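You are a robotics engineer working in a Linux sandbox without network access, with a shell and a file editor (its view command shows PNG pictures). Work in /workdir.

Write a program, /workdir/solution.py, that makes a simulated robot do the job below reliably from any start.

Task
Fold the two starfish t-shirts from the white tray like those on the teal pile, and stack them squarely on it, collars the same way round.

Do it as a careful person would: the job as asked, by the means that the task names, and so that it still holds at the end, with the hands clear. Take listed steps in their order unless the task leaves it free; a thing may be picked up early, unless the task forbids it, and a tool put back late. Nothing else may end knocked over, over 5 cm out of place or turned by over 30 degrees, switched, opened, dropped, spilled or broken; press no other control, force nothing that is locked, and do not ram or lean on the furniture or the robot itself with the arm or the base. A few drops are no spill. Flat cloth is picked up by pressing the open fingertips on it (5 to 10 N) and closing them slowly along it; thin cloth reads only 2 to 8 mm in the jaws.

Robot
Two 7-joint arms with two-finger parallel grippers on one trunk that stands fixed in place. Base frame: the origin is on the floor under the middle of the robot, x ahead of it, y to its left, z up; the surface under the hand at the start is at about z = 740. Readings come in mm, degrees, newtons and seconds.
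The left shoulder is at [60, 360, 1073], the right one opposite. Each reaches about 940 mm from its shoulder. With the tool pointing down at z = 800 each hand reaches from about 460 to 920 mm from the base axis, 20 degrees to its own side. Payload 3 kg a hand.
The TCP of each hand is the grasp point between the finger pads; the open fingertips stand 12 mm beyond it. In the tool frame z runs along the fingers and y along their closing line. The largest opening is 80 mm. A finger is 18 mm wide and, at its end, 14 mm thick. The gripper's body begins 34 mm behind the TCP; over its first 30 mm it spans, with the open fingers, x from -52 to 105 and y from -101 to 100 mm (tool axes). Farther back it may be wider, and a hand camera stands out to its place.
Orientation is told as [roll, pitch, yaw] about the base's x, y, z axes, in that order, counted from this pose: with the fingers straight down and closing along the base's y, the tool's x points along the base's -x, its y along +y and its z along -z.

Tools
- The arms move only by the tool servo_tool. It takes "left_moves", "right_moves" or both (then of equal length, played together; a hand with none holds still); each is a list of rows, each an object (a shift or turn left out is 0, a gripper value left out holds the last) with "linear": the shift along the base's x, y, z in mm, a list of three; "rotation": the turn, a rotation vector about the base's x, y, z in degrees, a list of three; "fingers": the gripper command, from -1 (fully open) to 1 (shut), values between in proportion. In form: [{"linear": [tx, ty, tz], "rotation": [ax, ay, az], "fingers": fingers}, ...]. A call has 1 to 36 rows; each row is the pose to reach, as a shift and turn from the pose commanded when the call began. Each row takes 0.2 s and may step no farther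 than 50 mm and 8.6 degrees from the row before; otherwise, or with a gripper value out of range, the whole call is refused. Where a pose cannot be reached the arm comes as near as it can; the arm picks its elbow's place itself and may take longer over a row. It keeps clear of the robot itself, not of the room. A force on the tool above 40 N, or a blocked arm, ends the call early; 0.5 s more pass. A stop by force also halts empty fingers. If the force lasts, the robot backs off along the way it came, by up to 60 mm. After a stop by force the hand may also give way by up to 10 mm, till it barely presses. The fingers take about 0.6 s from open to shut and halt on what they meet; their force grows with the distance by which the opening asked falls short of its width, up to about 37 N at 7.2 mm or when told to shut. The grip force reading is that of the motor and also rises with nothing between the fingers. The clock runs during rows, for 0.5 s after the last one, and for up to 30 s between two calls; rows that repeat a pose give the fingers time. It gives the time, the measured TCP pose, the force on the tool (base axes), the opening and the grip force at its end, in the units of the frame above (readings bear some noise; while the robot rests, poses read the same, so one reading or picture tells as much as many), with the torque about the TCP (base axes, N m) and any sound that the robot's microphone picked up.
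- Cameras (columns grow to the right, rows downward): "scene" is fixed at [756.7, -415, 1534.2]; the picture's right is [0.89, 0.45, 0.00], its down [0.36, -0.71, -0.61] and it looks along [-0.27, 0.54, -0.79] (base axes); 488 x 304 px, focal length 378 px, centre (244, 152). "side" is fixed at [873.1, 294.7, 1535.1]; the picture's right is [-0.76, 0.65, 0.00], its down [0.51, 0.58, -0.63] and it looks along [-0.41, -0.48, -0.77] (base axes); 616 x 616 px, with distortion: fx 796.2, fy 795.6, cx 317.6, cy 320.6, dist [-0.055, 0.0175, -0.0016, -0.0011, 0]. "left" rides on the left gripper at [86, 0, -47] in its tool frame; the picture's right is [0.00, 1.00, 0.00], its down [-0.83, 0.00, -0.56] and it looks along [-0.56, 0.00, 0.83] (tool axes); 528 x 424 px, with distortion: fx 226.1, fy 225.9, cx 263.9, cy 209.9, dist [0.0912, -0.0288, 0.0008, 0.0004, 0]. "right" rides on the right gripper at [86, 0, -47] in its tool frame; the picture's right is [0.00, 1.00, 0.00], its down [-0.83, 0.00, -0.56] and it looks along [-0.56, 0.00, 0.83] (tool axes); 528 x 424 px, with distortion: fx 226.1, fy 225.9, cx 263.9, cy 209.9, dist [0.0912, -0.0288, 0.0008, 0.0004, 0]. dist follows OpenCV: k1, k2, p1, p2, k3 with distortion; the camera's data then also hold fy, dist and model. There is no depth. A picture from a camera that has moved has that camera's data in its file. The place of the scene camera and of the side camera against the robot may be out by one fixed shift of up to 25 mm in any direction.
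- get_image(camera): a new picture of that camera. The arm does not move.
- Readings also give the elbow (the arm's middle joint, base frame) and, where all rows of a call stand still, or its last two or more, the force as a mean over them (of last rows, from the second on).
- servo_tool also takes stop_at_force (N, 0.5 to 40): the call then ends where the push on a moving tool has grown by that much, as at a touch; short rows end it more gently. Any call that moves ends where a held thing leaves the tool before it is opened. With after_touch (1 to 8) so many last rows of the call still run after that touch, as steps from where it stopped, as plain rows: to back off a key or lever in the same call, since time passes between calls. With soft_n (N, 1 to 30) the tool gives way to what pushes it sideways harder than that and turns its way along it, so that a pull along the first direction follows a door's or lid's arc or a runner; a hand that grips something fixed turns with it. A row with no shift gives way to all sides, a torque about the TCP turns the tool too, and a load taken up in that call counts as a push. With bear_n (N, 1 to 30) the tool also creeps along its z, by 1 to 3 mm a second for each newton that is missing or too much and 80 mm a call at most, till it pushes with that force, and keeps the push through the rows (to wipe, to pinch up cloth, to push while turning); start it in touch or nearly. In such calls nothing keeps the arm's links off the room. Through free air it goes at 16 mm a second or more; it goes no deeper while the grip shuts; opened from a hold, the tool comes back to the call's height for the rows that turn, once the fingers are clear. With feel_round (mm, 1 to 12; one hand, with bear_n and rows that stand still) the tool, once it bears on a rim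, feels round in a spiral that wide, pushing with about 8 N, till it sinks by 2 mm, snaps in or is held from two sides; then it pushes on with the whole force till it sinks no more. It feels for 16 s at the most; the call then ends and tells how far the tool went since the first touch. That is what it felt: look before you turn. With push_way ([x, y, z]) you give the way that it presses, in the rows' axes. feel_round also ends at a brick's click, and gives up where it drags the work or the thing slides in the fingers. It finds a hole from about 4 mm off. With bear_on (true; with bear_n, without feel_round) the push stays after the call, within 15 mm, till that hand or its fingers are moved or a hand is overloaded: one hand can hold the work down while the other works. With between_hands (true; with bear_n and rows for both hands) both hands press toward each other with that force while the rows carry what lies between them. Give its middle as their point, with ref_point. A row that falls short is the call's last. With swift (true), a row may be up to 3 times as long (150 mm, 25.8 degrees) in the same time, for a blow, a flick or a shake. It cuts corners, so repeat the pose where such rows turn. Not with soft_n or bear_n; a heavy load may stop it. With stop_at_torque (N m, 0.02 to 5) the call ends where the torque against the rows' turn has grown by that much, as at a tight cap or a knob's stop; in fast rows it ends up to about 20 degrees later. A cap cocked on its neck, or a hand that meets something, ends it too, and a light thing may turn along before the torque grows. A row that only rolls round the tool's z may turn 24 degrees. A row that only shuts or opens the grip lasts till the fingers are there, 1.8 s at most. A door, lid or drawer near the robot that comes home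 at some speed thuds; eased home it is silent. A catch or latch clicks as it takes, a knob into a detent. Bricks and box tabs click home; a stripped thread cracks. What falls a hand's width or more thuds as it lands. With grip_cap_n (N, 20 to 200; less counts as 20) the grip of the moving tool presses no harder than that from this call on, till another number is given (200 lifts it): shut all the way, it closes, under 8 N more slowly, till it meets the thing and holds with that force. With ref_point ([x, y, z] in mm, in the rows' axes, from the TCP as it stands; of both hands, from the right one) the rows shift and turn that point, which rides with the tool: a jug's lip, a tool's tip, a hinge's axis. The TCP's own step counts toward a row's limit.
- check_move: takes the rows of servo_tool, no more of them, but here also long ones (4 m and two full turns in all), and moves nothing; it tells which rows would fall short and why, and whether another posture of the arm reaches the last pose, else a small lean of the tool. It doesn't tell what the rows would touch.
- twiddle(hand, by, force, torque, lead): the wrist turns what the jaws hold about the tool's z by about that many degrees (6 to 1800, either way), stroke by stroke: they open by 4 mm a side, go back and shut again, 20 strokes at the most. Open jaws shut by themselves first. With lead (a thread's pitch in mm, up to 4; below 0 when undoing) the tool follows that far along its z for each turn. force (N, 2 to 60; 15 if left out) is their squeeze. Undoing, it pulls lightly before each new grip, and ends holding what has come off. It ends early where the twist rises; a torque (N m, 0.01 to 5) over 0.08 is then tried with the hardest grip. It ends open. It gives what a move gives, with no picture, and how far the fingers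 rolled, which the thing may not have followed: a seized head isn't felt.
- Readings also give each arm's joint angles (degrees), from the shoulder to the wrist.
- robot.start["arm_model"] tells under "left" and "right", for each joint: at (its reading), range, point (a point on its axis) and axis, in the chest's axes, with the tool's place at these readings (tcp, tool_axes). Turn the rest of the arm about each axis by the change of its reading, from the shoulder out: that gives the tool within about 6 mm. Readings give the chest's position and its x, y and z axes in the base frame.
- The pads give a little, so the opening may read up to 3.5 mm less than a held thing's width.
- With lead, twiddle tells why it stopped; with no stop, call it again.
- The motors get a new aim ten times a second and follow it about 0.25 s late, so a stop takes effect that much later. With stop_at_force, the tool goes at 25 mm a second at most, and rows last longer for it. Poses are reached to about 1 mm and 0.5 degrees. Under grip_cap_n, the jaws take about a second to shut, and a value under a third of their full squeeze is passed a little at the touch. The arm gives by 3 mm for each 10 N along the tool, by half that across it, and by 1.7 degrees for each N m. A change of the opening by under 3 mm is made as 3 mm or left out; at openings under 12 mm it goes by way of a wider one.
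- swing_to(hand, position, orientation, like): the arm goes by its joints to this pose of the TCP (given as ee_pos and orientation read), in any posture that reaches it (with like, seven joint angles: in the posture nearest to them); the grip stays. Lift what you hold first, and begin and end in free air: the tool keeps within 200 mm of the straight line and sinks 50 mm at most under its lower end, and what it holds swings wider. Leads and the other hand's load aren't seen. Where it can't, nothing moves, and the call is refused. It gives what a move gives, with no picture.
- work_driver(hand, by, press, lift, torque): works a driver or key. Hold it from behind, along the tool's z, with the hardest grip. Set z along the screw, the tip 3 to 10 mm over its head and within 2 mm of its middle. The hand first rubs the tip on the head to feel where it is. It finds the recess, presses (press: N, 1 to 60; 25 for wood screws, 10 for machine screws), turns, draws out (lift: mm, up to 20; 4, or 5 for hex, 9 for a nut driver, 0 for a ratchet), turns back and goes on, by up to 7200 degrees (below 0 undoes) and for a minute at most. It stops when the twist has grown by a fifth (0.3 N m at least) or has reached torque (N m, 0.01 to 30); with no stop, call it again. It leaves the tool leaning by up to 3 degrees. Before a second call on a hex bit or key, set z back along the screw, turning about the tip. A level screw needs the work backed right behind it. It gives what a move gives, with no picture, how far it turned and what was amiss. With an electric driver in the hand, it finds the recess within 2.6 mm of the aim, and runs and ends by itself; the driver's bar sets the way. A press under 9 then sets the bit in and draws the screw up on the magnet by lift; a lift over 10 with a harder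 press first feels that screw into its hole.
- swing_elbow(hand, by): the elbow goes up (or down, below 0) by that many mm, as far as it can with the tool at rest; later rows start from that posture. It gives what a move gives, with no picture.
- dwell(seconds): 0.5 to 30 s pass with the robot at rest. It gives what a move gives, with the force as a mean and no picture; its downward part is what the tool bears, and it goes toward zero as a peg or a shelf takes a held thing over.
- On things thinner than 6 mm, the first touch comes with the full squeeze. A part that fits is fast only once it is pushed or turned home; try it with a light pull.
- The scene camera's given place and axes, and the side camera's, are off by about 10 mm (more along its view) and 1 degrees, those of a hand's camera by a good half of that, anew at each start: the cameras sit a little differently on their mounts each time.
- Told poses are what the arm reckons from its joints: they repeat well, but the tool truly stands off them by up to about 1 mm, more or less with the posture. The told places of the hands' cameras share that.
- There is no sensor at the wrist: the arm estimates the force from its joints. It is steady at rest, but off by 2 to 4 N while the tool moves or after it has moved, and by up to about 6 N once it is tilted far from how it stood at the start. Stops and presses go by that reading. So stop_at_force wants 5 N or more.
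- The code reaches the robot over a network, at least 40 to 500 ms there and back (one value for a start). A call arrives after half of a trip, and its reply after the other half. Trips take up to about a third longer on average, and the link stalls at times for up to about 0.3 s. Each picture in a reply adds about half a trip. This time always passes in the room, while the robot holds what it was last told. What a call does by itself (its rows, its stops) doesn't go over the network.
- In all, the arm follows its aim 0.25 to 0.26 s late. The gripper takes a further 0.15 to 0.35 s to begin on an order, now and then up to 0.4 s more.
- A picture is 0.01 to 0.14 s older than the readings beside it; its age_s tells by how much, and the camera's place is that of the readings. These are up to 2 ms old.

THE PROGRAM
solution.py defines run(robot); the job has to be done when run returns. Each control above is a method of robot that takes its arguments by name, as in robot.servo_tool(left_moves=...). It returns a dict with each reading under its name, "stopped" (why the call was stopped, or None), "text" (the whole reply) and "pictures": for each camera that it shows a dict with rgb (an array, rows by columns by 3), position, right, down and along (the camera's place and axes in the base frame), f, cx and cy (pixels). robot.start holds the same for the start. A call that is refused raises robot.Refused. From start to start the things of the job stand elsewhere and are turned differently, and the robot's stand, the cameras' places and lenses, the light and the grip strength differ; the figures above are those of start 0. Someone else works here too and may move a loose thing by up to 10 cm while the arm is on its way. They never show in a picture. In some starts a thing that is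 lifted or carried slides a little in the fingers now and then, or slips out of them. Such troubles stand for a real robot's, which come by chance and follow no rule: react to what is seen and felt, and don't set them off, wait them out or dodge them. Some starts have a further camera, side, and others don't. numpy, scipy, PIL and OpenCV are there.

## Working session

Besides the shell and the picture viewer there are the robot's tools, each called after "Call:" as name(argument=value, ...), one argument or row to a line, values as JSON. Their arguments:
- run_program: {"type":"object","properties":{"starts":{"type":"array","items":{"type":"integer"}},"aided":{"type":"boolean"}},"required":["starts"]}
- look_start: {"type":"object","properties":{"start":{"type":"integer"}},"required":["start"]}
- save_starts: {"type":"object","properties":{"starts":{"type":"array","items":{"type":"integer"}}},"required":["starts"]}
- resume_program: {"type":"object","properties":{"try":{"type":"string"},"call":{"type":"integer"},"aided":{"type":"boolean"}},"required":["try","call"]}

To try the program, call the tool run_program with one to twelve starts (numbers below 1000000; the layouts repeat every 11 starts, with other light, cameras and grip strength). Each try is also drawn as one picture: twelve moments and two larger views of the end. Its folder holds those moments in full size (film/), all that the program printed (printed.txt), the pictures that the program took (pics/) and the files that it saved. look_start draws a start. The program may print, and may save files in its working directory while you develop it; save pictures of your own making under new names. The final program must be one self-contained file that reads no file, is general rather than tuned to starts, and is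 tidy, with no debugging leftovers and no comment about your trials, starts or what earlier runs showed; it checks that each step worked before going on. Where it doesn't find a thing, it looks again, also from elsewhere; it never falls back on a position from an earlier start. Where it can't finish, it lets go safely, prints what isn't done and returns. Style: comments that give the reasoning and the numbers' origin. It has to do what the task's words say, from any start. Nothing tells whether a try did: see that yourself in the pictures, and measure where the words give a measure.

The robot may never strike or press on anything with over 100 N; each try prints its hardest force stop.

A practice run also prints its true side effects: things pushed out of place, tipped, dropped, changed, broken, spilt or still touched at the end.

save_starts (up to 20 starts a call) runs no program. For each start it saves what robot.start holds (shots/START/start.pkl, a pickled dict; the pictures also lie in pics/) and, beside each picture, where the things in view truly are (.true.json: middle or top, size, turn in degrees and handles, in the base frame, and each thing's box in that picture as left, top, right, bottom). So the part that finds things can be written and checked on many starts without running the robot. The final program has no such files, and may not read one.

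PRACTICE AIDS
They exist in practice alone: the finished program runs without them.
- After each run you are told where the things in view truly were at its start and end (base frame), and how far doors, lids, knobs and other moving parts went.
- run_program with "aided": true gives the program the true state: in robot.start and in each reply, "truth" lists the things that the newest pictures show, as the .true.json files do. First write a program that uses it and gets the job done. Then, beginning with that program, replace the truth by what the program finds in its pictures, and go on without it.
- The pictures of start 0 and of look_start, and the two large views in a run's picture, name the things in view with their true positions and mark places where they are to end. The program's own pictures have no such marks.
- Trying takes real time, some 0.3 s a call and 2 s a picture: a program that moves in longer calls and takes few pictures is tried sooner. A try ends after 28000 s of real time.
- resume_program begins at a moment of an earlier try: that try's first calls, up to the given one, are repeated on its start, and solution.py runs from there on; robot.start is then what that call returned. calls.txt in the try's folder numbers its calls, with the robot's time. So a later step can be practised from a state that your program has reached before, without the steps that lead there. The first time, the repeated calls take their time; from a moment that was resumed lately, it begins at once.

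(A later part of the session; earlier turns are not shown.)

```bash
cd /workdir; cat src/p3.py
```

```text
# ---------------------------------------------------------------- the arms

SHOULDER = {"left": np.array([60.0, 360.0, 1073.0]), "right": np.array([60.0, -360.0, 1073.0])}
STRAIGHT_DOWN = Rotation.from_matrix(np.diag([-1.0, 1.0, -1.0]))
CAMERA = np.array([86.0, 0.0, -47.0])  # in the tool frame
HEEL = [(-52, -100, -34), (-52, 100, -34)]  # the corners of the gripper's body on the side without the camera
BRISK, SWIFT = 45, 110  # mm a row; the limits are 50, and 150 for swift rows
HOVER = TABLE + 95
FIRM = 1.6  # in the jaws, one panel of a shirt reads less than this and both read 2 mm or more


def pose(point, z, yaw, tilt=(0, 0)):
    """A hand's pose as one vector. The tilt points where the fingertips lean; its length is the angle."""
    return np.array([*point, z, yaw, *tilt], float)


def at_height(stance, z):
    """A stance is a dict with the pose of one hand or of both."""
    return {hand: pose(p[:2], z, p[3], p[4:]) for hand, p in stance.items()}


def abreast(left, right, z, line, splay=0):
    """Both hands on a line that heads from the right one to the left one.

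    The jaws close across the line, the cameras face outward, and the bodies lean apart by splay.
    """
    return {"left": pose(left, z, line - 180, -splay * way(line)), "right": pose(right, z, line, splay * way(line))}


def spanning(middle, span, z, line=90, splay=0):
    return abreast(middle + span / 2 * way(line), middle - span / 2 * way(line), z, line, splay)


def line_of(left, right):
    return 90 + wrap(heading(left - right) - 90)


def leaning(tilt):
    return Rotation.from_rotvec([tilt[1], -tilt[0], 0], degrees=True)


def attitude(p):
    return leaning(p[4:]) * Rotation.from_euler("z", p[3], degrees=True) * STRAIGHT_DOWN


def fingertips(gap):
    """Their corners, in the tool frame."""
    return [(x, y, 12) for x in (-9, 9) for y in (-gap / 2 - 14, gap / 2 + 14)]


def depth_of(corners, hand, p):
    """How far below the TCP the lowest of these corners of the hand is."""
    return -attitude(within_reach(hand, p)).apply(corners)[:, 2].min()


def camera_over(spot, height, yaw):
    """The pose that holds the right hand's camera over a spot, looking down but for 12 degrees."""
    shoulder = SHOULDER["right"][:2]
    spot = shoulder + min(distance(spot, shoulder), 660) * unit(spot - shoulder)  # the arm's reach up there
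    p = pose(spot, TABLE + height, yaw, -22 * way(yaw))
    p[:3] -= attitude(p).apply(CAMERA)
    return p


def bearing(hand, point):
    return heading(point[:2] - SHOULDER[hand][:2])


def in_roll_range(hand, point, yaw, period=360):
    """The like yaw nearest to the middle of the last joint's range, so that no move winds it up."""
    middle = bearing(hand, point) + (-45 if hand == "left" else 45)
    return middle + wrap(yaw - middle, period)


def flange_and_wrist(hand, position, tilt):
    """From the arm's model: the last joint is 207 mm behind the TCP, the wrist 88 mm beside it."""
    angle = np.radians(np.linalg.norm(tilt))
    fingers = np.array([*np.sin(angle) * unit(tilt), -np.cos(angle)])
    flange = position - 207 * fingers
    outward = flange - SHOULDER[hand]
    return flange, flange - 88 * unit(outward - (outward @ fingers) * fingers)


def within_reach(hand, p):
    """The pose, leaned just enough to bring the wrist 240 to 702 mm from the shoulder."""
    def span(tilt):
        return distance(flange_and_wrist(hand, p[:3], tilt)[1], SHOULDER[hand])

    tilt, step = p[4:], way(bearing(hand, p)) * (1 if span(p[4:]) > 400 else -1)
    for _ in range(70):
        if 240 <= span(tilt) <= 702:
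            break
        tilt = tilt + step
    return pose(p[:2], p[2], p[3], tilt)


def balls(hand, p):
    """Centres and radii of balls that cover an arm with its elbow up (links of 327 and 393 mm)."""
    shoulder = SHOULDER[hand]
    flange, wrist = flange_and_wrist(hand, p[:3], p[4:])
    span, ahead = min(distance(wrist, shoulder), 719), unit(wrist - shoulder)
    foot = (327 ** 2 - 393 ** 2 + span ** 2) / (2 * span)
    elbow = shoulder + foot * ahead + np.sqrt(max(327 ** 2 - foot ** 2, 0)) * unit((0, 0, 1) - ahead[2] * ahead)
    axle = 45 * unit(np.cross(flange - p[:3], flange - wrist))
    tool = p[:3] + attitude(p).apply([(0, 0, -120), (0, -70, -65), (0, 70, -65), (-20, 0, -70), (82, 0, -55)])
    links = [(shoulder, elbow, 85), (elbow, wrist, 75), (wrist - axle, wrist + axle, 70), (flange, tool[0], 55),
             (tool[1], tool[2], 35), (tool[3], tool[4], 32), (p[:3], tool[0], 22)]
    return np.vstack([np.linspace(a, b, 9) for a, b, _ in links]), np.repeat([r for _, _, r in links], 9)


def clearance(rows):
    """The least distance between the two arms over these rows."""
    arms = [(balls("left", row["left"]), balls("right", row["right"])) for row in rows]
    return min((cdist(a, b) - a_radii[:, None] - b_radii).min() for (a, a_radii), (b, b_radii) in arms)


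class Arms:
    """Moves the hands through stances and checks that they got there."""

    def __init__(self, robot):
        self.robot = robot
        self.shut = set()
        self.read(robot.start)

    def read(self, reply):
        self.reply, self.stance = reply, {}
        for hand in HANDS:
            position = np.array(reply[hand + "_ee_pos"], float)
            turn = Rotation.from_euler("xyz", reply[hand + "_orientation"], degrees=True)
            fingers = turn.apply((0, 0, -1))
            tilt = np.degrees(np.arccos(np.clip(-fingers[2], -1, 1))) * unit(fingers[:2])
            yaw = heading((leaning(tilt).inv() * turn).apply((1, 0, 0)))
            self.stance[hand] = pose(position[:2], position[2], in_roll_range(hand, position, yaw), tilt)

    def holds(self, hand):
        return hand in self.shut and self.reply[hand + "_finger_gap"] > 0.7  # empty jaws read 0, cloth 2 or more

    def plan(self, stances, step):
        """Rows for both hands, from where they are through the stances."""
        turn = max(8, step / 5.5)
        now, rows = self.stance, []
        for stance in stances:
            goal = {**now, **stance}
            count = int(max(distance(now[h][:3], goal[h][:3]) for h in HANDS) / step) + 1
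            while True:
                leg = [{h: within_reach(h, now[h] + t * (goal[h] - now[h])) for h in HANDS}
                       for t in np.linspace(0, 1, count + 1)]
                steepest = max((attitude(b[h]) * attitude(a[h]).inv()).magnitude()
                               for a, b in zip(leg, leg[1:]) for h in HANDS)
                if np.degrees(steepest) < turn or count > 60:
                    break
                count = max(count + 1, int(count * np.degrees(steepest) / turn))
            rows, now = rows + leg[1:], goal
        return rows

    def moves(self, rows, hands):
        """Rows in servo_tool's form."""
        def move(here, there):
            turn = attitude(there) * attitude(here).inv()
            return {"linear": (there - here)[:3].tolist(), "rotation": turn.as_rotvec(degrees=True).tolist()}

        return {h + "_moves": [move(self.stance[h], row[h]) for row in rows] for h in hands}

    def call(self, moves, **options):
        """One servo call. True if it ended at the force that it was to stop at."""
        try:
            self.read(self.robot.servo_tool(**moves, **options))
        except self.robot.Refused as refusal:
            raise Setback(f"a move was refused: {refusal}")
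        stopped = self.reply["stopped"]
        if stopped and not ("stop_at_force" in options and "as much as was asked" in stopped):
            raise Setback(stopped)
        for hand in self.shut:
            if not self.holds(hand):
                raise Setback(f"the {hand} hand is empty")
        return bool(stopped)

    def move(self, *stances, step=BRISK, gaps=None, **options):
        """Go through the stances. Gaps, by hand, are set on the way."""
        hands = [h for h in HANDS if any(h in stance for stance in stances)]
        rows = self.plan(stances, step)
        if step > BRISK:
            options["swift"] = True
        for first in range(0, len(rows), 36):
            part = rows[first:first + 36]
            moves = self.moves(part, hands)
            for hand, gap in (gaps or {}).items():
                moves[hand + "_moves"][0]["fingers"] = 1 - gap / 40
            if self.call(moves, **options):
                return
            if max(distance(self.stance[h][:3], part[-1][h][:3]) for h in hands) > 20:
                raise Setback("a hand fell short of its aim")

    def route(self, goal, aside):
        """Stances to the goal that keep the arms apart: together if they can, else in turn."""
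        singly = [{hand: p} for hand, p in goal.items()]
        routes = [[goal], singly, singly[::-1]]
        routes += [[{h: aside[h] for h in hands}] + route for hands in (["right"], ["left"], HANDS) for route in routes]
        # Where they stand close at either end, no route can do better than that.
        wanted = min(60, clearance([self.stance, self.plan([goal], SWIFT)[-1]]) - 3)
        found = []
        for route in routes:
            found.append(clearance(self.plan(route, BRISK)))
            if found[-1] > wanted:
                break
        return routes[int(np.argmax(found))]

    def can(self, stances):
        """Whether both the model of the arms and the robot itself allow this path."""
        rows = self.plan(stances, SWIFT)[:36]
        if clearance(rows) < 0:
            return False
        try:
            return "every row is in reach" in self.robot.check_move(**self.moves(rows, HANDS))["text"]
        except self.robot.Refused:
            return False

    def wound_up(self):
        """Where two joints come into line, they creep against each other: 1 and 3, or 5 and 7."""
        angles = {hand: np.abs(self.reply[hand + "_joint angles"]) for hand in HANDS}
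        return [hand for hand in HANDS if angles[hand][2] > 60 or angles[hand][4] > 90]

    def unwind(self, hand, p):
        """Go to this pose in the plain posture, elbow up, that the model of the arms assumes."""
        mirror = -1 if hand == "left" else 1
        like = mirror * np.array([bearing(hand, p), 0, 0, 0, 0, 0, bearing(hand, p) - p[3]]) + (0, 0, 0, 120, 0, 60, 0)
        orientation = (attitude(p) * STRAIGHT_DOWN.inv()).as_euler("xyz", degrees=True)
        try:
            self.read(self.robot.swing_to(hand=hand, position=p[:3].tolist(), orientation=orientation.tolist(), like=like.tolist()))
        except self.robot.Refused as refusal:
            print("The arm stays as it is:", refusal)

    def grip(self, hands, least=FIRM, still_rows=0, **options):
        """Shut the jaws in place, and tell whether all have hold of something thicker than the least.

        Rows that stand still first give bear_n the time to press.
        """
        self.call({h + "_moves": [{}] * still_rows + [{"fingers": 1}] for h in hands}, **options)
        self.shut |= {h for h in hands if self.reply[h + "_finger_gap"] > least}
        return self.shut >= set(hands)

    def release(self, hands, gap):
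        self.shut -= set(hands)
        self.call({h + "_moves": [{"fingers": 1 - gap / 40}] for h in hands})

    def shifted(self, hands, shift):
        return {h: self.stance[h] + (*shift, 0, 0, 0) for h in hands}
```

```bash
cd /workdir; sed -n 1,300p src/p4.py
```

```text
# ---------------------------------------------------------------- the job

WORK_X = 510.0  # a shirt centred here has hem and collar within both arms' reach
HALF_BODY, HALF_WIDTH = 143.0, 87.0  # of an open shirt and of a folded one: those on the pile are 180 wide
LOOK_HEIGHT = 480.0  # from here a hand camera sees a whole open shirt past its fingers
HEAP_AREA = 30000.0  # a crumpled shirt covers 20000 mm2, an open one 123000
TRAILER = 130.0  # a packet drawn by its folded edge turns about a point this far behind the pinch
PILE_AT_HAND = Frame((450, -372), 0)  # the left hand reaches over all of it here
PILE_ASIDE = Frame((450, -670), 0)  # clear of an open shirt and of the hand at its sleeve
TURNING_POINT = np.array([560.0, -134.0])  # leaves a packet beside the pile at hand, and on the grey table


def require(condition, trouble):
    if not condition:
        raise Setback(trouble)


class Lay:
    """A shirt is lifted by two points till it hangs free, pulled straight, and trailed onto the table.

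    It hangs so deep and is to lie about the middle. The hands stand on the line, and end at
    the far side (toward 1) or at the near side (-1). Each stroke is a place for them on the
    way down: how far past that end, how high, and how much the fingertips lean onward.
    """

    def __init__(self, middle, depth, toward, line=90, strokes=((0, 25, 0),)):
        self.depth, self.top, self.line, self.strokes = depth, TABLE + depth + 22, line, strokes
        self.course = toward * way(line - 90)
        self.start, self.end = middle - (depth / 2 + 70) * self.course, middle + (depth / 2 - 5) * self.course

    def rise(self, left, right, splay=0):
        """High up, the arms cross unless the hands stand side by side, so they turn while still low."""
        middle, line = (left + right) / 2, line_of(left, right)
        return [spanning(middle[:2] + t ** 1.5 * (self.start - middle[:2]), distance(left, right),
                         middle[2] + t * (self.top - middle[2]), line + min(t / 0.55, 1) * (self.line - line),
                         splay * min(2 - 2 * t, 1))
                for t in (0, 0.1, 0.25, 0.4, 0.55, 0.75, 1)]

    def descent(self, span):
        """Along faster than down, so that the low edge always trails and can't tuck under."""
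        def stance(past, height, lean):
            upright = spanning(self.end + past * self.course, span - 15, TABLE + height, self.line)
            return {hand: pose(p[:2], p[2], p[3], lean * self.course) for hand, p in upright.items()}

        return [stance(*stroke) for stroke in self.strokes]


class Job:
    def __init__(self, robot):
        self.robot, self.arms, self.matcher = robot, Arms(robot), Matcher()
        self.camera_shift = np.zeros(3)
        self.edge, self.work = 150.0, np.array([WORK_X, -120.0])  # until the table has been seen
        self.tray_home = self.pile_home = self.pile = self.pile_in_top = None
        self.cloth = None  # the patch last seen
        self.spots, self.folded, self.stacked = {}, set(), []
        self.shakes = 0

    # ---- getting about and looking

    @property
    def aside(self):
        """Where each hand waits, out of the other's way."""
        return {"left": pose((410, self.work[1] + 330), 975, -45), "right": pose((520, self.work[1] - 340), 1020, 60)}

    def travel(self, goal, gap=None):
        """Through free air; a hand that has no goal goes aside."""
        wound_up = self.arms.wound_up()
        if wound_up:
            with suppress(Setback):  # a wound-up arm may not get all the way
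                self.arms.move(*self.arms.route(self.aside, self.aside), step=SWIFT)
            for hand in wound_up:
                self.arms.unwind(hand, self.aside[hand])
        route = self.arms.route({**self.aside, **goal}, self.aside)
        self.arms.move(*route, step=SWIFT, gaps=dict.fromkeys(goal, gap))

    def picture(self):
        picture = dict(self.robot.get_image(camera="right")["pictures"]["right"])
        picture["axes"] = np.array([picture[name] for name in ("right", "down", "along")], float)
        picture["position"] = np.array(picture["position"], float) - self.camera_shift @ picture["axes"]
        return picture

    def look(self, spot, height=LOOK_HEIGHT, yaw=0):
        spot = np.minimum(spot, (np.inf, self.work[1] + 110))  # farther left, the other arm waits
        self.travel({"right": camera_over(spot, height, yaw)}, gap=80)
        return self.picture()

    def search(self, what, spot, detect, height=LOOK_HEIGHT):
        """Look for a thing where it should be, then all over the table."""
        for place in [spot] + [(x, y) for x in (480, 700) for y in (-150, -500, -850)]:
            found = detect(self.look(place, height))
            if found is not None:
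                return found
            height = LOOK_HEIGHT
        raise Stuck(f"the {what} can't be found")

    def find(self, colour, spot, plane, height=LOOK_HEIGHT, convex=False):
        """A garment's patch, seen whole and from above."""
        def detect(picture):
            return TopView(picture, plane).patch(colour, self.edge + 150, convex)  # the blue gift tray lies beyond

        patch = self.search(f"{colour} shirt", spot, detect, height)
        if patch.cut_off or distance(patch.middle, spot) > height / 3:
            patch = self.search(f"{colour} shirt", patch.middle, detect, height)
        self.cloth, self.spots[colour] = patch, patch.middle
        return patch

    def find_packet(self, colour, spot, plane):
        return Packet(self.find(colour, spot, plane, plane - TABLE + 310, convex=True))

    def tray_in(self, picture):
        return TopView(picture, TRAY_RIM).tray(self.edge + 100)

    def find_work_place(self):
        self.edge = self.search("table's edge", self.work, lambda picture: TopView(picture, TABLE).table_edge())
        # An open shirt is 460 wide. Where that is too far right for the left arm, it laps onto the wooden table.
        y = min(self.edge - 245, -120)
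        self.work = np.array([WORK_X, y if y > -225 else self.edge - 165])

    def survey(self):
        """Correct the camera's given place by two views of the tray, and choose the place to work."""
        self.find_work_place()
        spot = self.search("tray", self.work - (50, 0), self.tray_in).origin
        pictures = [self.look(spot, yaw=yaw) for yaw in (150, 0)]
        total = np.zeros(3)
        for _ in range(2):
            trays = [self.tray_in(picture) for picture in pictures]
            require(all(trays), "the tray isn't seen from both sides")
            # The error across the view turns with the hand and the tray doesn't; that along it shows in the size.
            turned = (pictures[0]["axes"] - pictures[1]["axes"])[:2, :2].T
            too_near = (pictures[0]["position"][2] - TRAY_RIM) * (2 / (trays[0].scale + trays[1].scale) - 1)
            shift = np.array([*np.linalg.solve(turned, trays[0].origin - trays[1].origin), too_near])
            total += shift
            for picture in pictures:
                picture["position"] -= shift @ picture["axes"]
        require(np.linalg.norm(total[:2]) < 22 and abs(trays[0].angle - trays[1].angle) < 2, "the tray moved between two views")
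        self.camera_shift += total
        self.find_work_place()

    # ---- handling

    def let_go(self):
        """Set down whatever is held, open both hands, and lift them above everything on the table."""
        def set_down():  # at the work place, clear of the pile and of the table's edge
            middle = np.mean([arms.stance[hand][:2] for hand in held], axis=0)
            there = arms.shifted(held, (*(self.work + (110, 70) - middle), 0))
            arms.move(*arms.route({**self.aside, **at_height(there, TABLE + 420)}, self.aside))
            arms.move(at_height(there, HOVER))

        def lift():
            arms.move({hand: pose(p[:2], max(p[2], TABLE + 190), p[3], p[4:]) for hand, p in arms.stance.items()})

        arms = self.arms
        held = [hand for hand in HANDS if arms.holds(hand) and arms.stance[hand][2] > HOVER + 40]
        arms.shut.clear()
        for step in [set_down] * bool(held) + [lambda: arms.release(HANDS, 40), lift]:
            try:
                step()
            except Setback as trouble:
                print("While letting go:", trouble)

    def persist(self, tries, step):
        """Do a step, and do it again after a setback. Tells whether it was done."""
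        for _ in range(tries):
            try:
                step()
                return True
            except (Setback, Stuck) as trouble:
                print("Setback:", trouble)
                self.let_go()
                if isinstance(trouble, Stuck):
                    break
        return False

    def pinch(self, stance, gap=30, thickness=8, ground=TABLE, least=FIRM):
        """From above the stance: press the open fingertips on the cloth, and shut them.

        A hand that gets less than the least between its jaws tries again, farther in, wider and harder.
        """
        for extra, force in ((0, 7), (6, 9), (11, 10)):
            low = {}
            for hand, p in at_height(stance, ground + 12).items():
                point = p[:2] + extra * unit(self.cloth.middle - p[:2])
                low[hand] = pose(point, ground + thickness + depth_of(fingertips(gap + extra), hand, p), p[3], p[4:])
            self.arms.move(low, gaps=dict.fromkeys(stance, gap + extra))
            if self.arms.grip(stance, least, still_rows=4 if thickness < 10 else 6, bear_n=force):
                return
            stance = {hand: p for hand, p in stance.items() if hand not in self.arms.shut}
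            self.arms.move(self.arms.shifted(stance, (0, 0, 20)))
            self.arms.release(stance, gap)
        raise Setback("the fingers get no hold on the cloth")

    def pinch_for(self, paths, gap=30, **options):
        """Pinch where the first two-handed path that the arms can follow begins. Gives the rest of it, or None."""
        for path in paths:
            above = at_height(path[0], HOVER)
            if self.arms.can(self.arms.route(above, self.aside) + path):
                self.travel(above, gap)
                self.pinch(above, gap, **options)
                return path[1:]
        return None

    def put_down(self, hands, gap, *shifts):
        self.arms.release(hands, gap)
        self.arms.move(*[self.arms.shifted(hands, shift) for shift in shifts])

    # ---- the tray

    def slide_tray(self, away):
        """Slide the tray by its right wall to the far side of the table, or back to where it stood."""
        def hand(frame):
            return {"right": pose(frame.world((2 - TRAY_SIZE[0] / 2, 95)), TRAY_RIM - 13, frame.angle)}

        parked = Frame((885, self.edge - 470), -90)
        tray = self.search("tray", self.work - (50, 0) if away else parked.origin, self.tray_in)
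        home = self.tray_home or tray
        # The lane leads round the shirt that lies beside the tray, and keeps off the pile.
        lane = [home, Frame((home.origin[0], self.edge - 450), home.angle), Frame((660, self.edge - 500), -45), parked]
        lane = lane if away else lane[::-1]
        passed = np.argmin([distance(frame.origin, tray.origin) for frame in lane[:-1]])
        self.travel(at_height(hand(tray), TABLE + 160), gap=44)
        self.arms.move(hand(tray))
        require(self.arms.grip(["right"]), "the tray's wall isn't between the fingers")
        self.tray_home = home
        self.arms.move(*[hand(frame) for frame in lane[passed + 1:]])
        self.put_down(["right"], 40, (0, 0, 130))
        tray, goal = self.search("tray", lane[-1].origin, self.tray_in), lane[-1]
        require(distance(tray.origin, goal.origin) < 28 and abs(tray.angle - goal.angle) < 10, "the tray isn't where it was slid")

    # ---- opening a shirt out

    def draw_out(self, colour, spot):
        """Lift a heap by a thin grab at its top, and lay it down as a rope with its low end to the left."""
        patch = self.find(colour, spot, TABLE + 50)
        spot = patch.inset(patch.middle + 25 * way(140 * self.shakes), patch.depth(patch.points).max() - 10)
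        # Far out the hand leans, which would bring a camera on its near side down to the tray's rim.
        yaw = bearing("right", spot) + 180 * (distance(spot, SHOULDER["right"][:2]) > 760)
        above = {"right": pose(spot, TABLE + 170, yaw)}
        self.travel(above, gap=40)
        for z in (85, 62, 40) if patch.area < HEAP_AREA else ():  # a heap stands about 100 mm high
            self.arms.move(at_height(above, TABLE + z))
            if self.arms.grip(["right"]):
                break
            self.arms.release(["right"], 40)
        else:
            self.pinch(above, thickness=14)
        path = [pose(spot + 0.25 * (self.work - spot), TABLE + 330, 0.7 * yaw)]
        path += [pose(self.work + (0, y), TABLE + z, 45) for y, z in ((130, 490), (100, 340), (-50, 160), (-230, 55))]
        self.arms.move(*[{"right": p} for p in path])
        self.put_down(["right"], 50, (0, -40, 110))

    def shake_out(self, colour, patch):
        """Hang the shirt by one corner: its lowest point is then another corner, for the other hand."""
        def above(hand, tip, inward):  # the jaws close along the way inward
            return {hand: pose(tip, HOVER, in_roll_range(hand, tip, heading(inward) - 90, 180))}

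        self.shakes += 1  # each shake takes hold somewhere else
        tips = [patch.tip(way(angle)) for angle in range(0, 360, 30)]
        tips = [tip for tip in tips if distance(tip[0], SHOULDER["left"][:2]) < 790 and tip[0][0] > 300]
        if patch.area < HEAP_AREA or not tips:
            self.draw_out(colour, patch.middle)
            tip = self.find(colour, self.work, TABLE + 8).tip(way(90))
        else:
            tip = max(tips, key=lambda tip: distance(tip[0], patch.middle) + 30 * way(140 * self.shakes) @ tip[1])
        stance = above("left", *tip)
        self.travel(stance, gap=30)
        self.pinch(stance, thickness=12)
        # The longest hang, from a hem corner to the far sleeve, is 480 mm. Its end is trailed onto the table.
        spot = self.work - (0, 60)
        path = [pose(spot + (0, y), TABLE + z, -90) for y, z in ((0, 530), (25, 400), (260, 250))]
        self.arms.move(at_height(stance, TABLE + 140), *[{"left": p} for p in path])
        self.arms.move({"right": camera_over(spot - (0, 80), 400, 60)}, step=SWIFT, gaps={"right": 80})
        self.cloth = tail = TopView(self.picture(), TABLE + 8).patch(colour, spot[1] + 260)
        require(tail is not None, "the hanging shirt's end isn't seen")
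        stance = above("right", *tail.tip(way(-90)))
        require(clearance(self.arms.plan([stance], BRISK)) > 20, "the shirt hangs too short for the other hand")
        self.arms.move(stance, step=SWIFT, gaps={"right": 30})
        self.pinch(stance, thickness=12)
        lay = Lay(self.work + (10, 30), 295, 1)
        self.arms.move(*lay.rise(*(self.arms.stance[h][:3] for h in HANDS))[2:])
        self.stretch_and_lay(lay, 430)  # the distance of the farthest two pinches

    def stretch_and_lay(self, lay, longest):
        def span():
            return distance(self.arms.stance["left"][:3], self.arms.stance["right"][:3])

        self.arms.move(spanning(lay.start, max(longest, span()), lay.top, lay.line), step=4, stop_at_force=5)
        self.arms.move(*lay.descent(span()))
        self.put_down(HANDS, 30, (0, 0, 80))

    def ways_to_hang(self, lie, hem_first):
        """Pairs of corners for the left and right hand, best first, each with its lay.

        Hung by its shoulders, each in the proper hand, a shirt comes to lie face down with the collar
        away. By its hem it does so too: that frees a tucked collar, but tucks the sleeves in. Hung by
        one side, it is laid aslant, turned toward where the proper hands can take it next.
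        """
        proper = -1 if lie.print_up() else 1
        # The collar sags between the hands and lands tucked under; a low stroke back and forth rolls it out.
        by_shoulders = Lay(self.work - (15, 0), 335, 1, strokes=((5, 30, 0), (-58, 23, 22), (13, 23, 22)))
        by_hem = Lay(self.work - (10, 0), 367, -1)
```

```bash
cd /workdir; sed -n 300,570p src/p4.py
```

```text
        by_hem = Lay(self.work - (10, 0), 367, -1)
        ends = [[(("shoulder", side), ("shoulder", -side), by_shoulders), (("hem", side), ("hem", -side), by_hem)]
                for side in (proper, -proper)]
        sides = [(*[(top, side), ("hem", side)][::order], Lay(self.work + (10, 20), depth, 1, 90 + 20 * side * proper))
                 for order in (1, -1) for top, depth in (("sleeve", 395), ("shoulder", 355)) for side in (1, -1)]

        def exposure(hang):
            return min(lie.exposure(*corner) for corner in hang[:2])

        return sorted(filter(exposure, ends[0][::-1 if hem_first else 1] + sides + ends[1]), key=exposure, reverse=True)

    def hang_and_lay(self, lie, hangs):
        """Lay the shirt out anew by the first pair of corners that can be taken. False if none can."""
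        for *corners, lay in hangs:
            left, right = (np.array([*lie.pinch_point(*corner), TABLE + 15]) for corner in corners)
            # Beyond these the arms would cross, the hands would lean too far, or they would meet.
            reaches = [distance(point[:2], SHOULDER[h][:2]) for h, point in zip(HANDS, (left, right))]
            if not (-15 < line_of(left, right) < 205 and 270 < min(reaches) and max(reaches) < 830 and distance(left, right) > 150):
                continue
            path = self.pinch_for(lay.rise(left, right, splay) for splay in (0, 8, 14))
            if path:
                self.arms.move(*path)
                self.stretch_and_lay(lay, distance(*(landmark(*corner) for corner in corners)) + 50)
                return True
        return False

    def in_place(self, lie):
        """Whether the shirt lies face down, collar away, where both hands can fold it."""
        return (not lie.print_up() and abs(lie.frame.angle) < 10
                and distance(lie.frame.world(CENTRE), self.work + (30, 0)) < 45)

    def spread(self, colour, spot):
        """Open the shirt out until it is ready to fold, and tell how it lies."""
        lays = in_place = 0
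        for _ in range(14):
            patch, spot = self.find(colour, spot, TABLE + 5), self.work
            lie = self.matcher.match(patch)
            flat = Lie(patch, lie.frame, Fold()).refined()
            if self.in_place(flat) and flat.is_flat():
                return flat
            in_place += self.in_place(flat)
            # A loose fit misplaces the corners. Then, or where laying gets nowhere, shake it out afresh.
            if lie.overlap > 0.86 and lays < 8 and self.hang_and_lay(lie, self.ways_to_hang(lie, in_place % 3 == 2)):
                lays += 1
            else:
                self.shake_out(colour, patch)
                lays = in_place = 0
        raise Setback(f"the {colour} shirt doesn't lie flat")

    # ---- folding

    def fold_over(self, starts, ends, stances, arch, end_height, gap=30, thickness=8):
        """Pinch two points and carry them over to their ends along flattened half circles.

        The hands are held as in the first of the stances in which the arms can do that.
        """
        starts, ends = np.array(starts), np.array(ends)
        radii = np.linalg.norm(ends - starts, axis=1) / 2

        def on_arc(stance, angle):
            t = (1 - np.cos(angle)) / 2
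            heights = TABLE + 16 + t * (end_height - 16) + arch * radii * np.sin(angle)
            return {h: pose(point, z, stance[h][3], stance[h][4:])
                    for h, point, z in zip(HANDS, starts + t * (ends - starts), heights)}

        angles = np.linspace(0, np.pi, 9 if radii.max() < 140 else 13)
        paths = ([on_arc(stance, angle) for angle in angles] for stance in stances)
        # One panel will bear a flap, and pinching again would draw the shirt askew.
        path = self.pinch_for(paths, gap, thickness=thickness, least=1.1)
        require(path, "the hands can't reach this fold")
        self.arms.move(*path)
        # Leaving toward the free edge smooths the flap down, where leaving straight up may lift it.
        onward = 15 * unit((ends - starts).sum(0))
        self.put_down(HANDS, gap, (*onward, 20), (*onward, 85))

    def fold_side(self, frame, patch, side):
        """Turn one side over onto the back, by its hem corner and its sleeve's tip."""
        hem = patch.ends(frame, [125 * side])[0, 0]
        corner = np.array([(side * patch.sides(frame, [hem + 18])).max() - 13, hem + 16])
        sleeve = frame.local(patch.tip(side * frame.left + 0.3 * frame.along)[0]) * (side, 1)
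        # Each is mirrored in the crease, but short by the cloth that the bend and the pinch take up.
        ends = [(2 * HALF_WIDTH - point[0] + slack, point[1]) for point, slack in ((corner, 4), (sleeve, 24))]
        starts, ends = (frame.world(np.array(points) * (side, 1)) for points in ((corner, sleeve), ends))
        # Both cameras face the robot: rolling the right wrist round would swing its elbow against the left arm.
        stances = [{h: pose((0, 0), 0, frame.angle, lean * splay * frame.along) for h, lean in zip(HANDS, (1, -1))}
                   for splay in (6, 0, 11)]
        self.fold_over(starts, ends, stances, arch=0.75, end_height=26)

    def fold_in_half(self, frame, patch):
        """Bring the shoulders over to the hem, which turns the print up."""
        top = frame.local(patch.points)[:, 1].max()
        hem = np.median(patch.ends(frame, (-50, 0, 50))[:, 0])
        middles = patch.sides(frame, (top - 55, hem + 25)).mean(1)
        starts, ends = [], []
        for across in (64, -64):  # the hands' bodies allow no less
            along = patch.ends(frame, [middles[0] + across])[0, 1] - 16
            starts.append(frame.world((middles[0] + across, along)))
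            # The collar's tips end just past the hem, which makes the packet as long as those on the pile.
            ends.append(frame.world((middles[1] + across, hem + top - along + 4)))
        stances = [spanning(frame.origin, 0, 0, frame.angle + 90, splay) for splay in (14, 17, 20)]
        self.fold_over(starts, ends, stances, arch=0.6, end_height=36, gap=38, thickness=14)

    def body_frame(self, frame, patch, half_widths):
        """The shirt's axis from the hem up, given how far right and left of it its sides should be.

        Each fold draws the whole shirt along a little, so this is found anew, and checked.
        """
        frame = Frame(frame.world((0, np.median(patch.ends(frame, (-50, 0, 50))[:, 0]))), frame.angle)
        frame = patch.midline(frame, np.linspace(30, 190, 9))
        frame = Frame(frame.world(((half_widths[0] - half_widths[1]) / 2, 0)), frame.angle)
        errors = patch.sides(frame, np.linspace(25, 325, 16)) * (-1, 1) - half_widths
        errors[9:, np.array(half_widths) > HALF_WIDTH] = 0  # there an open side has its sleeve
        require(np.abs(errors).max() < 19 and frame.local(patch.points)[:, 1].max() > 355, "a side isn't folded straight")
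        return frame

    def fold(self, colour, spot):
        lie = self.spread(colour, spot)
        patch = lie.patch
        frame = self.body_frame(Frame(lie.frame.origin, lie.frame.angle), patch, (HALF_BODY, HALF_BODY))
        for side, half_widths in ((1, (HALF_BODY, HALF_WIDTH)), (-1, (HALF_WIDTH, HALF_WIDTH))):
            self.fold_side(frame, patch, side)
            patch = self.find(colour, self.work, TABLE + 7)
            frame = self.body_frame(frame, patch, half_widths)
        self.fold_in_half(frame, patch)

    # ---- stacking

    def pile_top(self):
        return TABLE + 40 + 22 * len(self.stacked)

    def find_pile(self, spot):
        """The teal shirts' frame. Once they are covered, it goes with the shirt that lies on them."""
        if self.stacked:
            top = self.find_packet(self.stacked[-1], spot, self.pile_top() - 5).frame
            self.pile = Frame(top.world(self.pile_in_top.origin), top.angle + self.pile_in_top.angle)
        else:
            top = self.find_packet("teal", spot, self.pile_top() - 5)
            require(top.printed, "the pile's collar can't be told")
            self.pile = top.frame
        return self.pile

    def slide_pile(self, goal):
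        """Push the pile by its side to this frame. Two fingertips set wide apart steer it along a gentle curve."""
        def hand(frame, short=0):
            # Shirts on the pile stand higher than the fingers are long, so then the hand leans away from them.
            # Leaning by over 30 degrees, the fingertips would ride up on the lowest shirt and jam it.
            push, lean = side * frame.left, 25 if self.stacked else 0
            point = frame.origin - (90 + 9 + lean / 6 + short) * push
            p = pose(point, TABLE + 18, frame.angle + 90, lean * push)
            # They have to reach the lowest shirt, or the pile shears. Pushing to the left, the heel is over the pile.
            p[2] = TABLE + 2.5 + max(depth_of(fingertips(80), "right", p), 40 * (side > 0) + depth_of(HEEL, "right", p))
            return {"right": p}

        pile = self.find_pile(self.pile.origin if self.pile else (450, self.edge - 900))
        side, length = np.sign(goal.origin[1] - pile.origin[1]), distance(goal.origin, pile.origin)
        if length < 30:
            return
        curve = CubicHermiteSpline((0, side * length)[::int(side)], *(
            [getattr(frame, name) for frame in (pile, goal)][::int(side)] for name in ("origin", "left")))
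        lane = [Frame(curve(s), heading(curve(s, 1)) - 90) for s in np.linspace(0, side * length, 13)]
        self.travel(at_height(hand(pile, 18), TABLE + 190), gap=80)
        top = TopView(self.picture(), self.pile_top() - 5).patch(["teal", *self.stacked][-1], self.edge, convex=True)
        require(top and np.percentile(self.cloth.depth(top.points), 10) > -18, "the pile was moved while the hand was on its way")
        self.pile_home = self.pile_home or pile
        self.arms.move(hand(pile, 18))
        self.arms.move(*[hand(frame) for frame in lane], step=25)
        self.arms.move(at_height(hand(goal, 15), TABLE + 40), at_height(hand(goal, 25), TABLE + 190))
        pile = self.find_pile(goal.origin)
        require(distance(pile.origin, goal.origin) < 25 and abs(wrap(pile.angle - goal.angle)) < 10, "the pile isn't where it was pushed")

    def turn_round(self, packet):
        """Pinch the folded edge and draw the packet like a trailer: ahead, then round till the collar points away."""
        def hitch(axle, course, z=TABLE + 24):
            # The fingertips lean back toward the packet, so that its edge leaves them flat.
            return {"right": pose(axle + TRAILER * way(course), z, course + 90, -12 * way(course))}

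        course = wrap(packet.frame.angle + 180)
        # The inner finger lands 34 mm inside the edge and the outer one beside it, so all layers are taken.
        axle = packet.frame.world((0, 10 + TRAILER - packet.length / 2))
        self.travel(hitch(axle, course, HOVER + 20), gap=44)
        self.pinch(hitch(axle, course), gap=44, thickness=16)
        ahead = heading(TURNING_POINT - axle)
        # The last 20 degrees are beyond the wrist, and are left to the two-handed carry.
        self.arms.move(hitch(axle, course), hitch(axle, ahead),
                       *[hitch(TURNING_POINT, angle) for angle in np.linspace(ahead, -160, 13)], step=30)
        self.put_down(["right"], 45, (*30 * way(-160), 60), (*30 * way(-160), 120))

    def lay_on_pile(self, packet):
        """Hang the packet by the corners of its folded edge, and trail it onto the pile from the collar end."""
        def path(splay):
            fold, top = 10 - packet.length / 2, self.pile_top()
            # The folded edge comes to lie 16 mm past the fingers. A packet that seems short may yet fall open.
            end = 16 - (packet.length + PACKET_SIZE[1]) / 4
            places = ((packet.frame, fold, TABLE + 16), (packet.frame, fold + 20, TABLE + 90), (packet.frame, fold + 120, top + 205),
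                      (self.pile, end + 196, top + 205), (self.pile, end, top + 25))
            return [spanning(frame.world((0, along)), 132, z, frame.angle + 90, splay) for frame, along, z in places]

        carry = self.pinch_for(map(path, (14, 17, 20)), gap=44, thickness=16)
        require(carry, "the hands can't carry the shirt to the pile")
        self.arms.move(*carry[:-1], step=35)  # the pause after this lets it stop swinging
        self.arms.move(carry[-1], step=30)
        self.put_down(HANDS, 40, (*-20 * self.pile.along, 30), (*-20 * self.pile.along, 100))

    def take_off(self, colour):
        """If the shirt lies on the pile or against it, carry it away. A thin pinch leaves the shirt below."""
        patch = self.find(colour, self.spots[colour], self.pile_top())
        if np.abs(self.pile.local(patch.points)).max(1).min() > 150:  # room for the hand that pushes the pile
            return
        spot = patch.inset(patch.middle, patch.depth(patch.points).max() - 10)
        above = {"right": pose(spot, self.pile_top() + 130, bearing("right", spot))}
        self.travel(above, gap=30)
        self.arms.move(at_height(above, TABLE + 14), stop_at_force=5)  # the heap's height is unknown
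        self.pinch(above, ground=self.arms.stance["right"][2] - 22)
        self.arms.move(at_height(above, self.pile_top() + 420))
        self.let_go()
        self.spots[colour] = self.work

    def neat_packet(self, colour, spot):
        """The folded shirt on the table. Its collar may lie turned back: that falls open in the carry."""
        packet = self.find_packet(colour, spot, TABLE + 16)
        if not packet.is_neat(short_by=18):
            self.folded.discard(colour)
            raise Setback(f"the {colour} shirt isn't folded neatly")
        return packet

    def fold_and_stack(self, colour):
        if colour not in self.folded:
            if self.pile and self.pile.origin[1] > PILE_ASIDE.origin[1] + 50:
                if colour in self.spots:
                    self.take_off(colour)
                self.slide_pile(PILE_ASIDE)
            self.fold(colour, self.spots.get(colour, self.work + (300, -80)))
            self.folded.add(colour)
            self.spots[colour] = self.work - (75, 0)
        packet = self.neat_packet(colour, self.spots[colour])
        if abs(packet.frame.angle) > 45:
            self.turn_round(packet)
            packet = self.neat_packet(colour, TURNING_POINT - (40, 15))
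        self.slide_pile(PILE_AT_HAND)
        self.lay_on_pile(self.neat_packet(colour, packet.frame.origin))
        self.folded.discard(colour)
        packet = self.find_packet(colour, self.pile.origin, self.pile_top() + 17)
        require(packet.is_neat() and packet.shows_collar(), f"the {colour} shirt doesn't lie neatly on the pile")
        require(packet.offset(self.pile) < 22, f"the {colour} shirt doesn't lie squarely on the pile")
        self.pile_in_top = Frame(packet.frame.local(self.pile.origin), self.pile.angle - packet.frame.angle)
        self.stacked.append(colour)

    def check_stack(self):
        """From above, nothing may show beside the top shirt but a narrow strip of those below."""
        top = self.find_packet(self.stacked[-1], self.pile.origin, self.pile_top() - 5)
        view = TopView(self.picture(), self.pile_top() - 30)
        for colour in ("teal", *self.stacked):
            patch = view.patch(colour, top.frame.origin[1] + 300)
            require(patch is None or (np.abs(top.frame.local(patch.points)) < PACKET_SIZE / 2 + 30).all(), "the stack has shifted")
        self.travel({})


def run(robot):
    job = Job(robot)
    # The blue shirt comes first: it lies on the table, where the other one is to be opened out.
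    steps = [("look over the table", 3, job.survey),
             ("slide the tray aside", 3, lambda: job.slide_tray(away=True)),
             ("fold and stack the blue shirt", 7, lambda: job.fold_and_stack("blue")),
             ("fold and stack the orange shirt", 7, lambda: job.fold_and_stack("orange")),
             ("push the pile back", 3, lambda: job.slide_pile(job.pile_home)),
             ("slide the tray back", 3, lambda: job.slide_tray(away=False)),
             ("find the stack square", 2, job.check_stack)]
    for done, (_, tries, step) in enumerate(steps):
        if not job.persist(tries, step):
            print("Not done:", "; ".join(name for name, _, _ in steps[done:]))
            return
```

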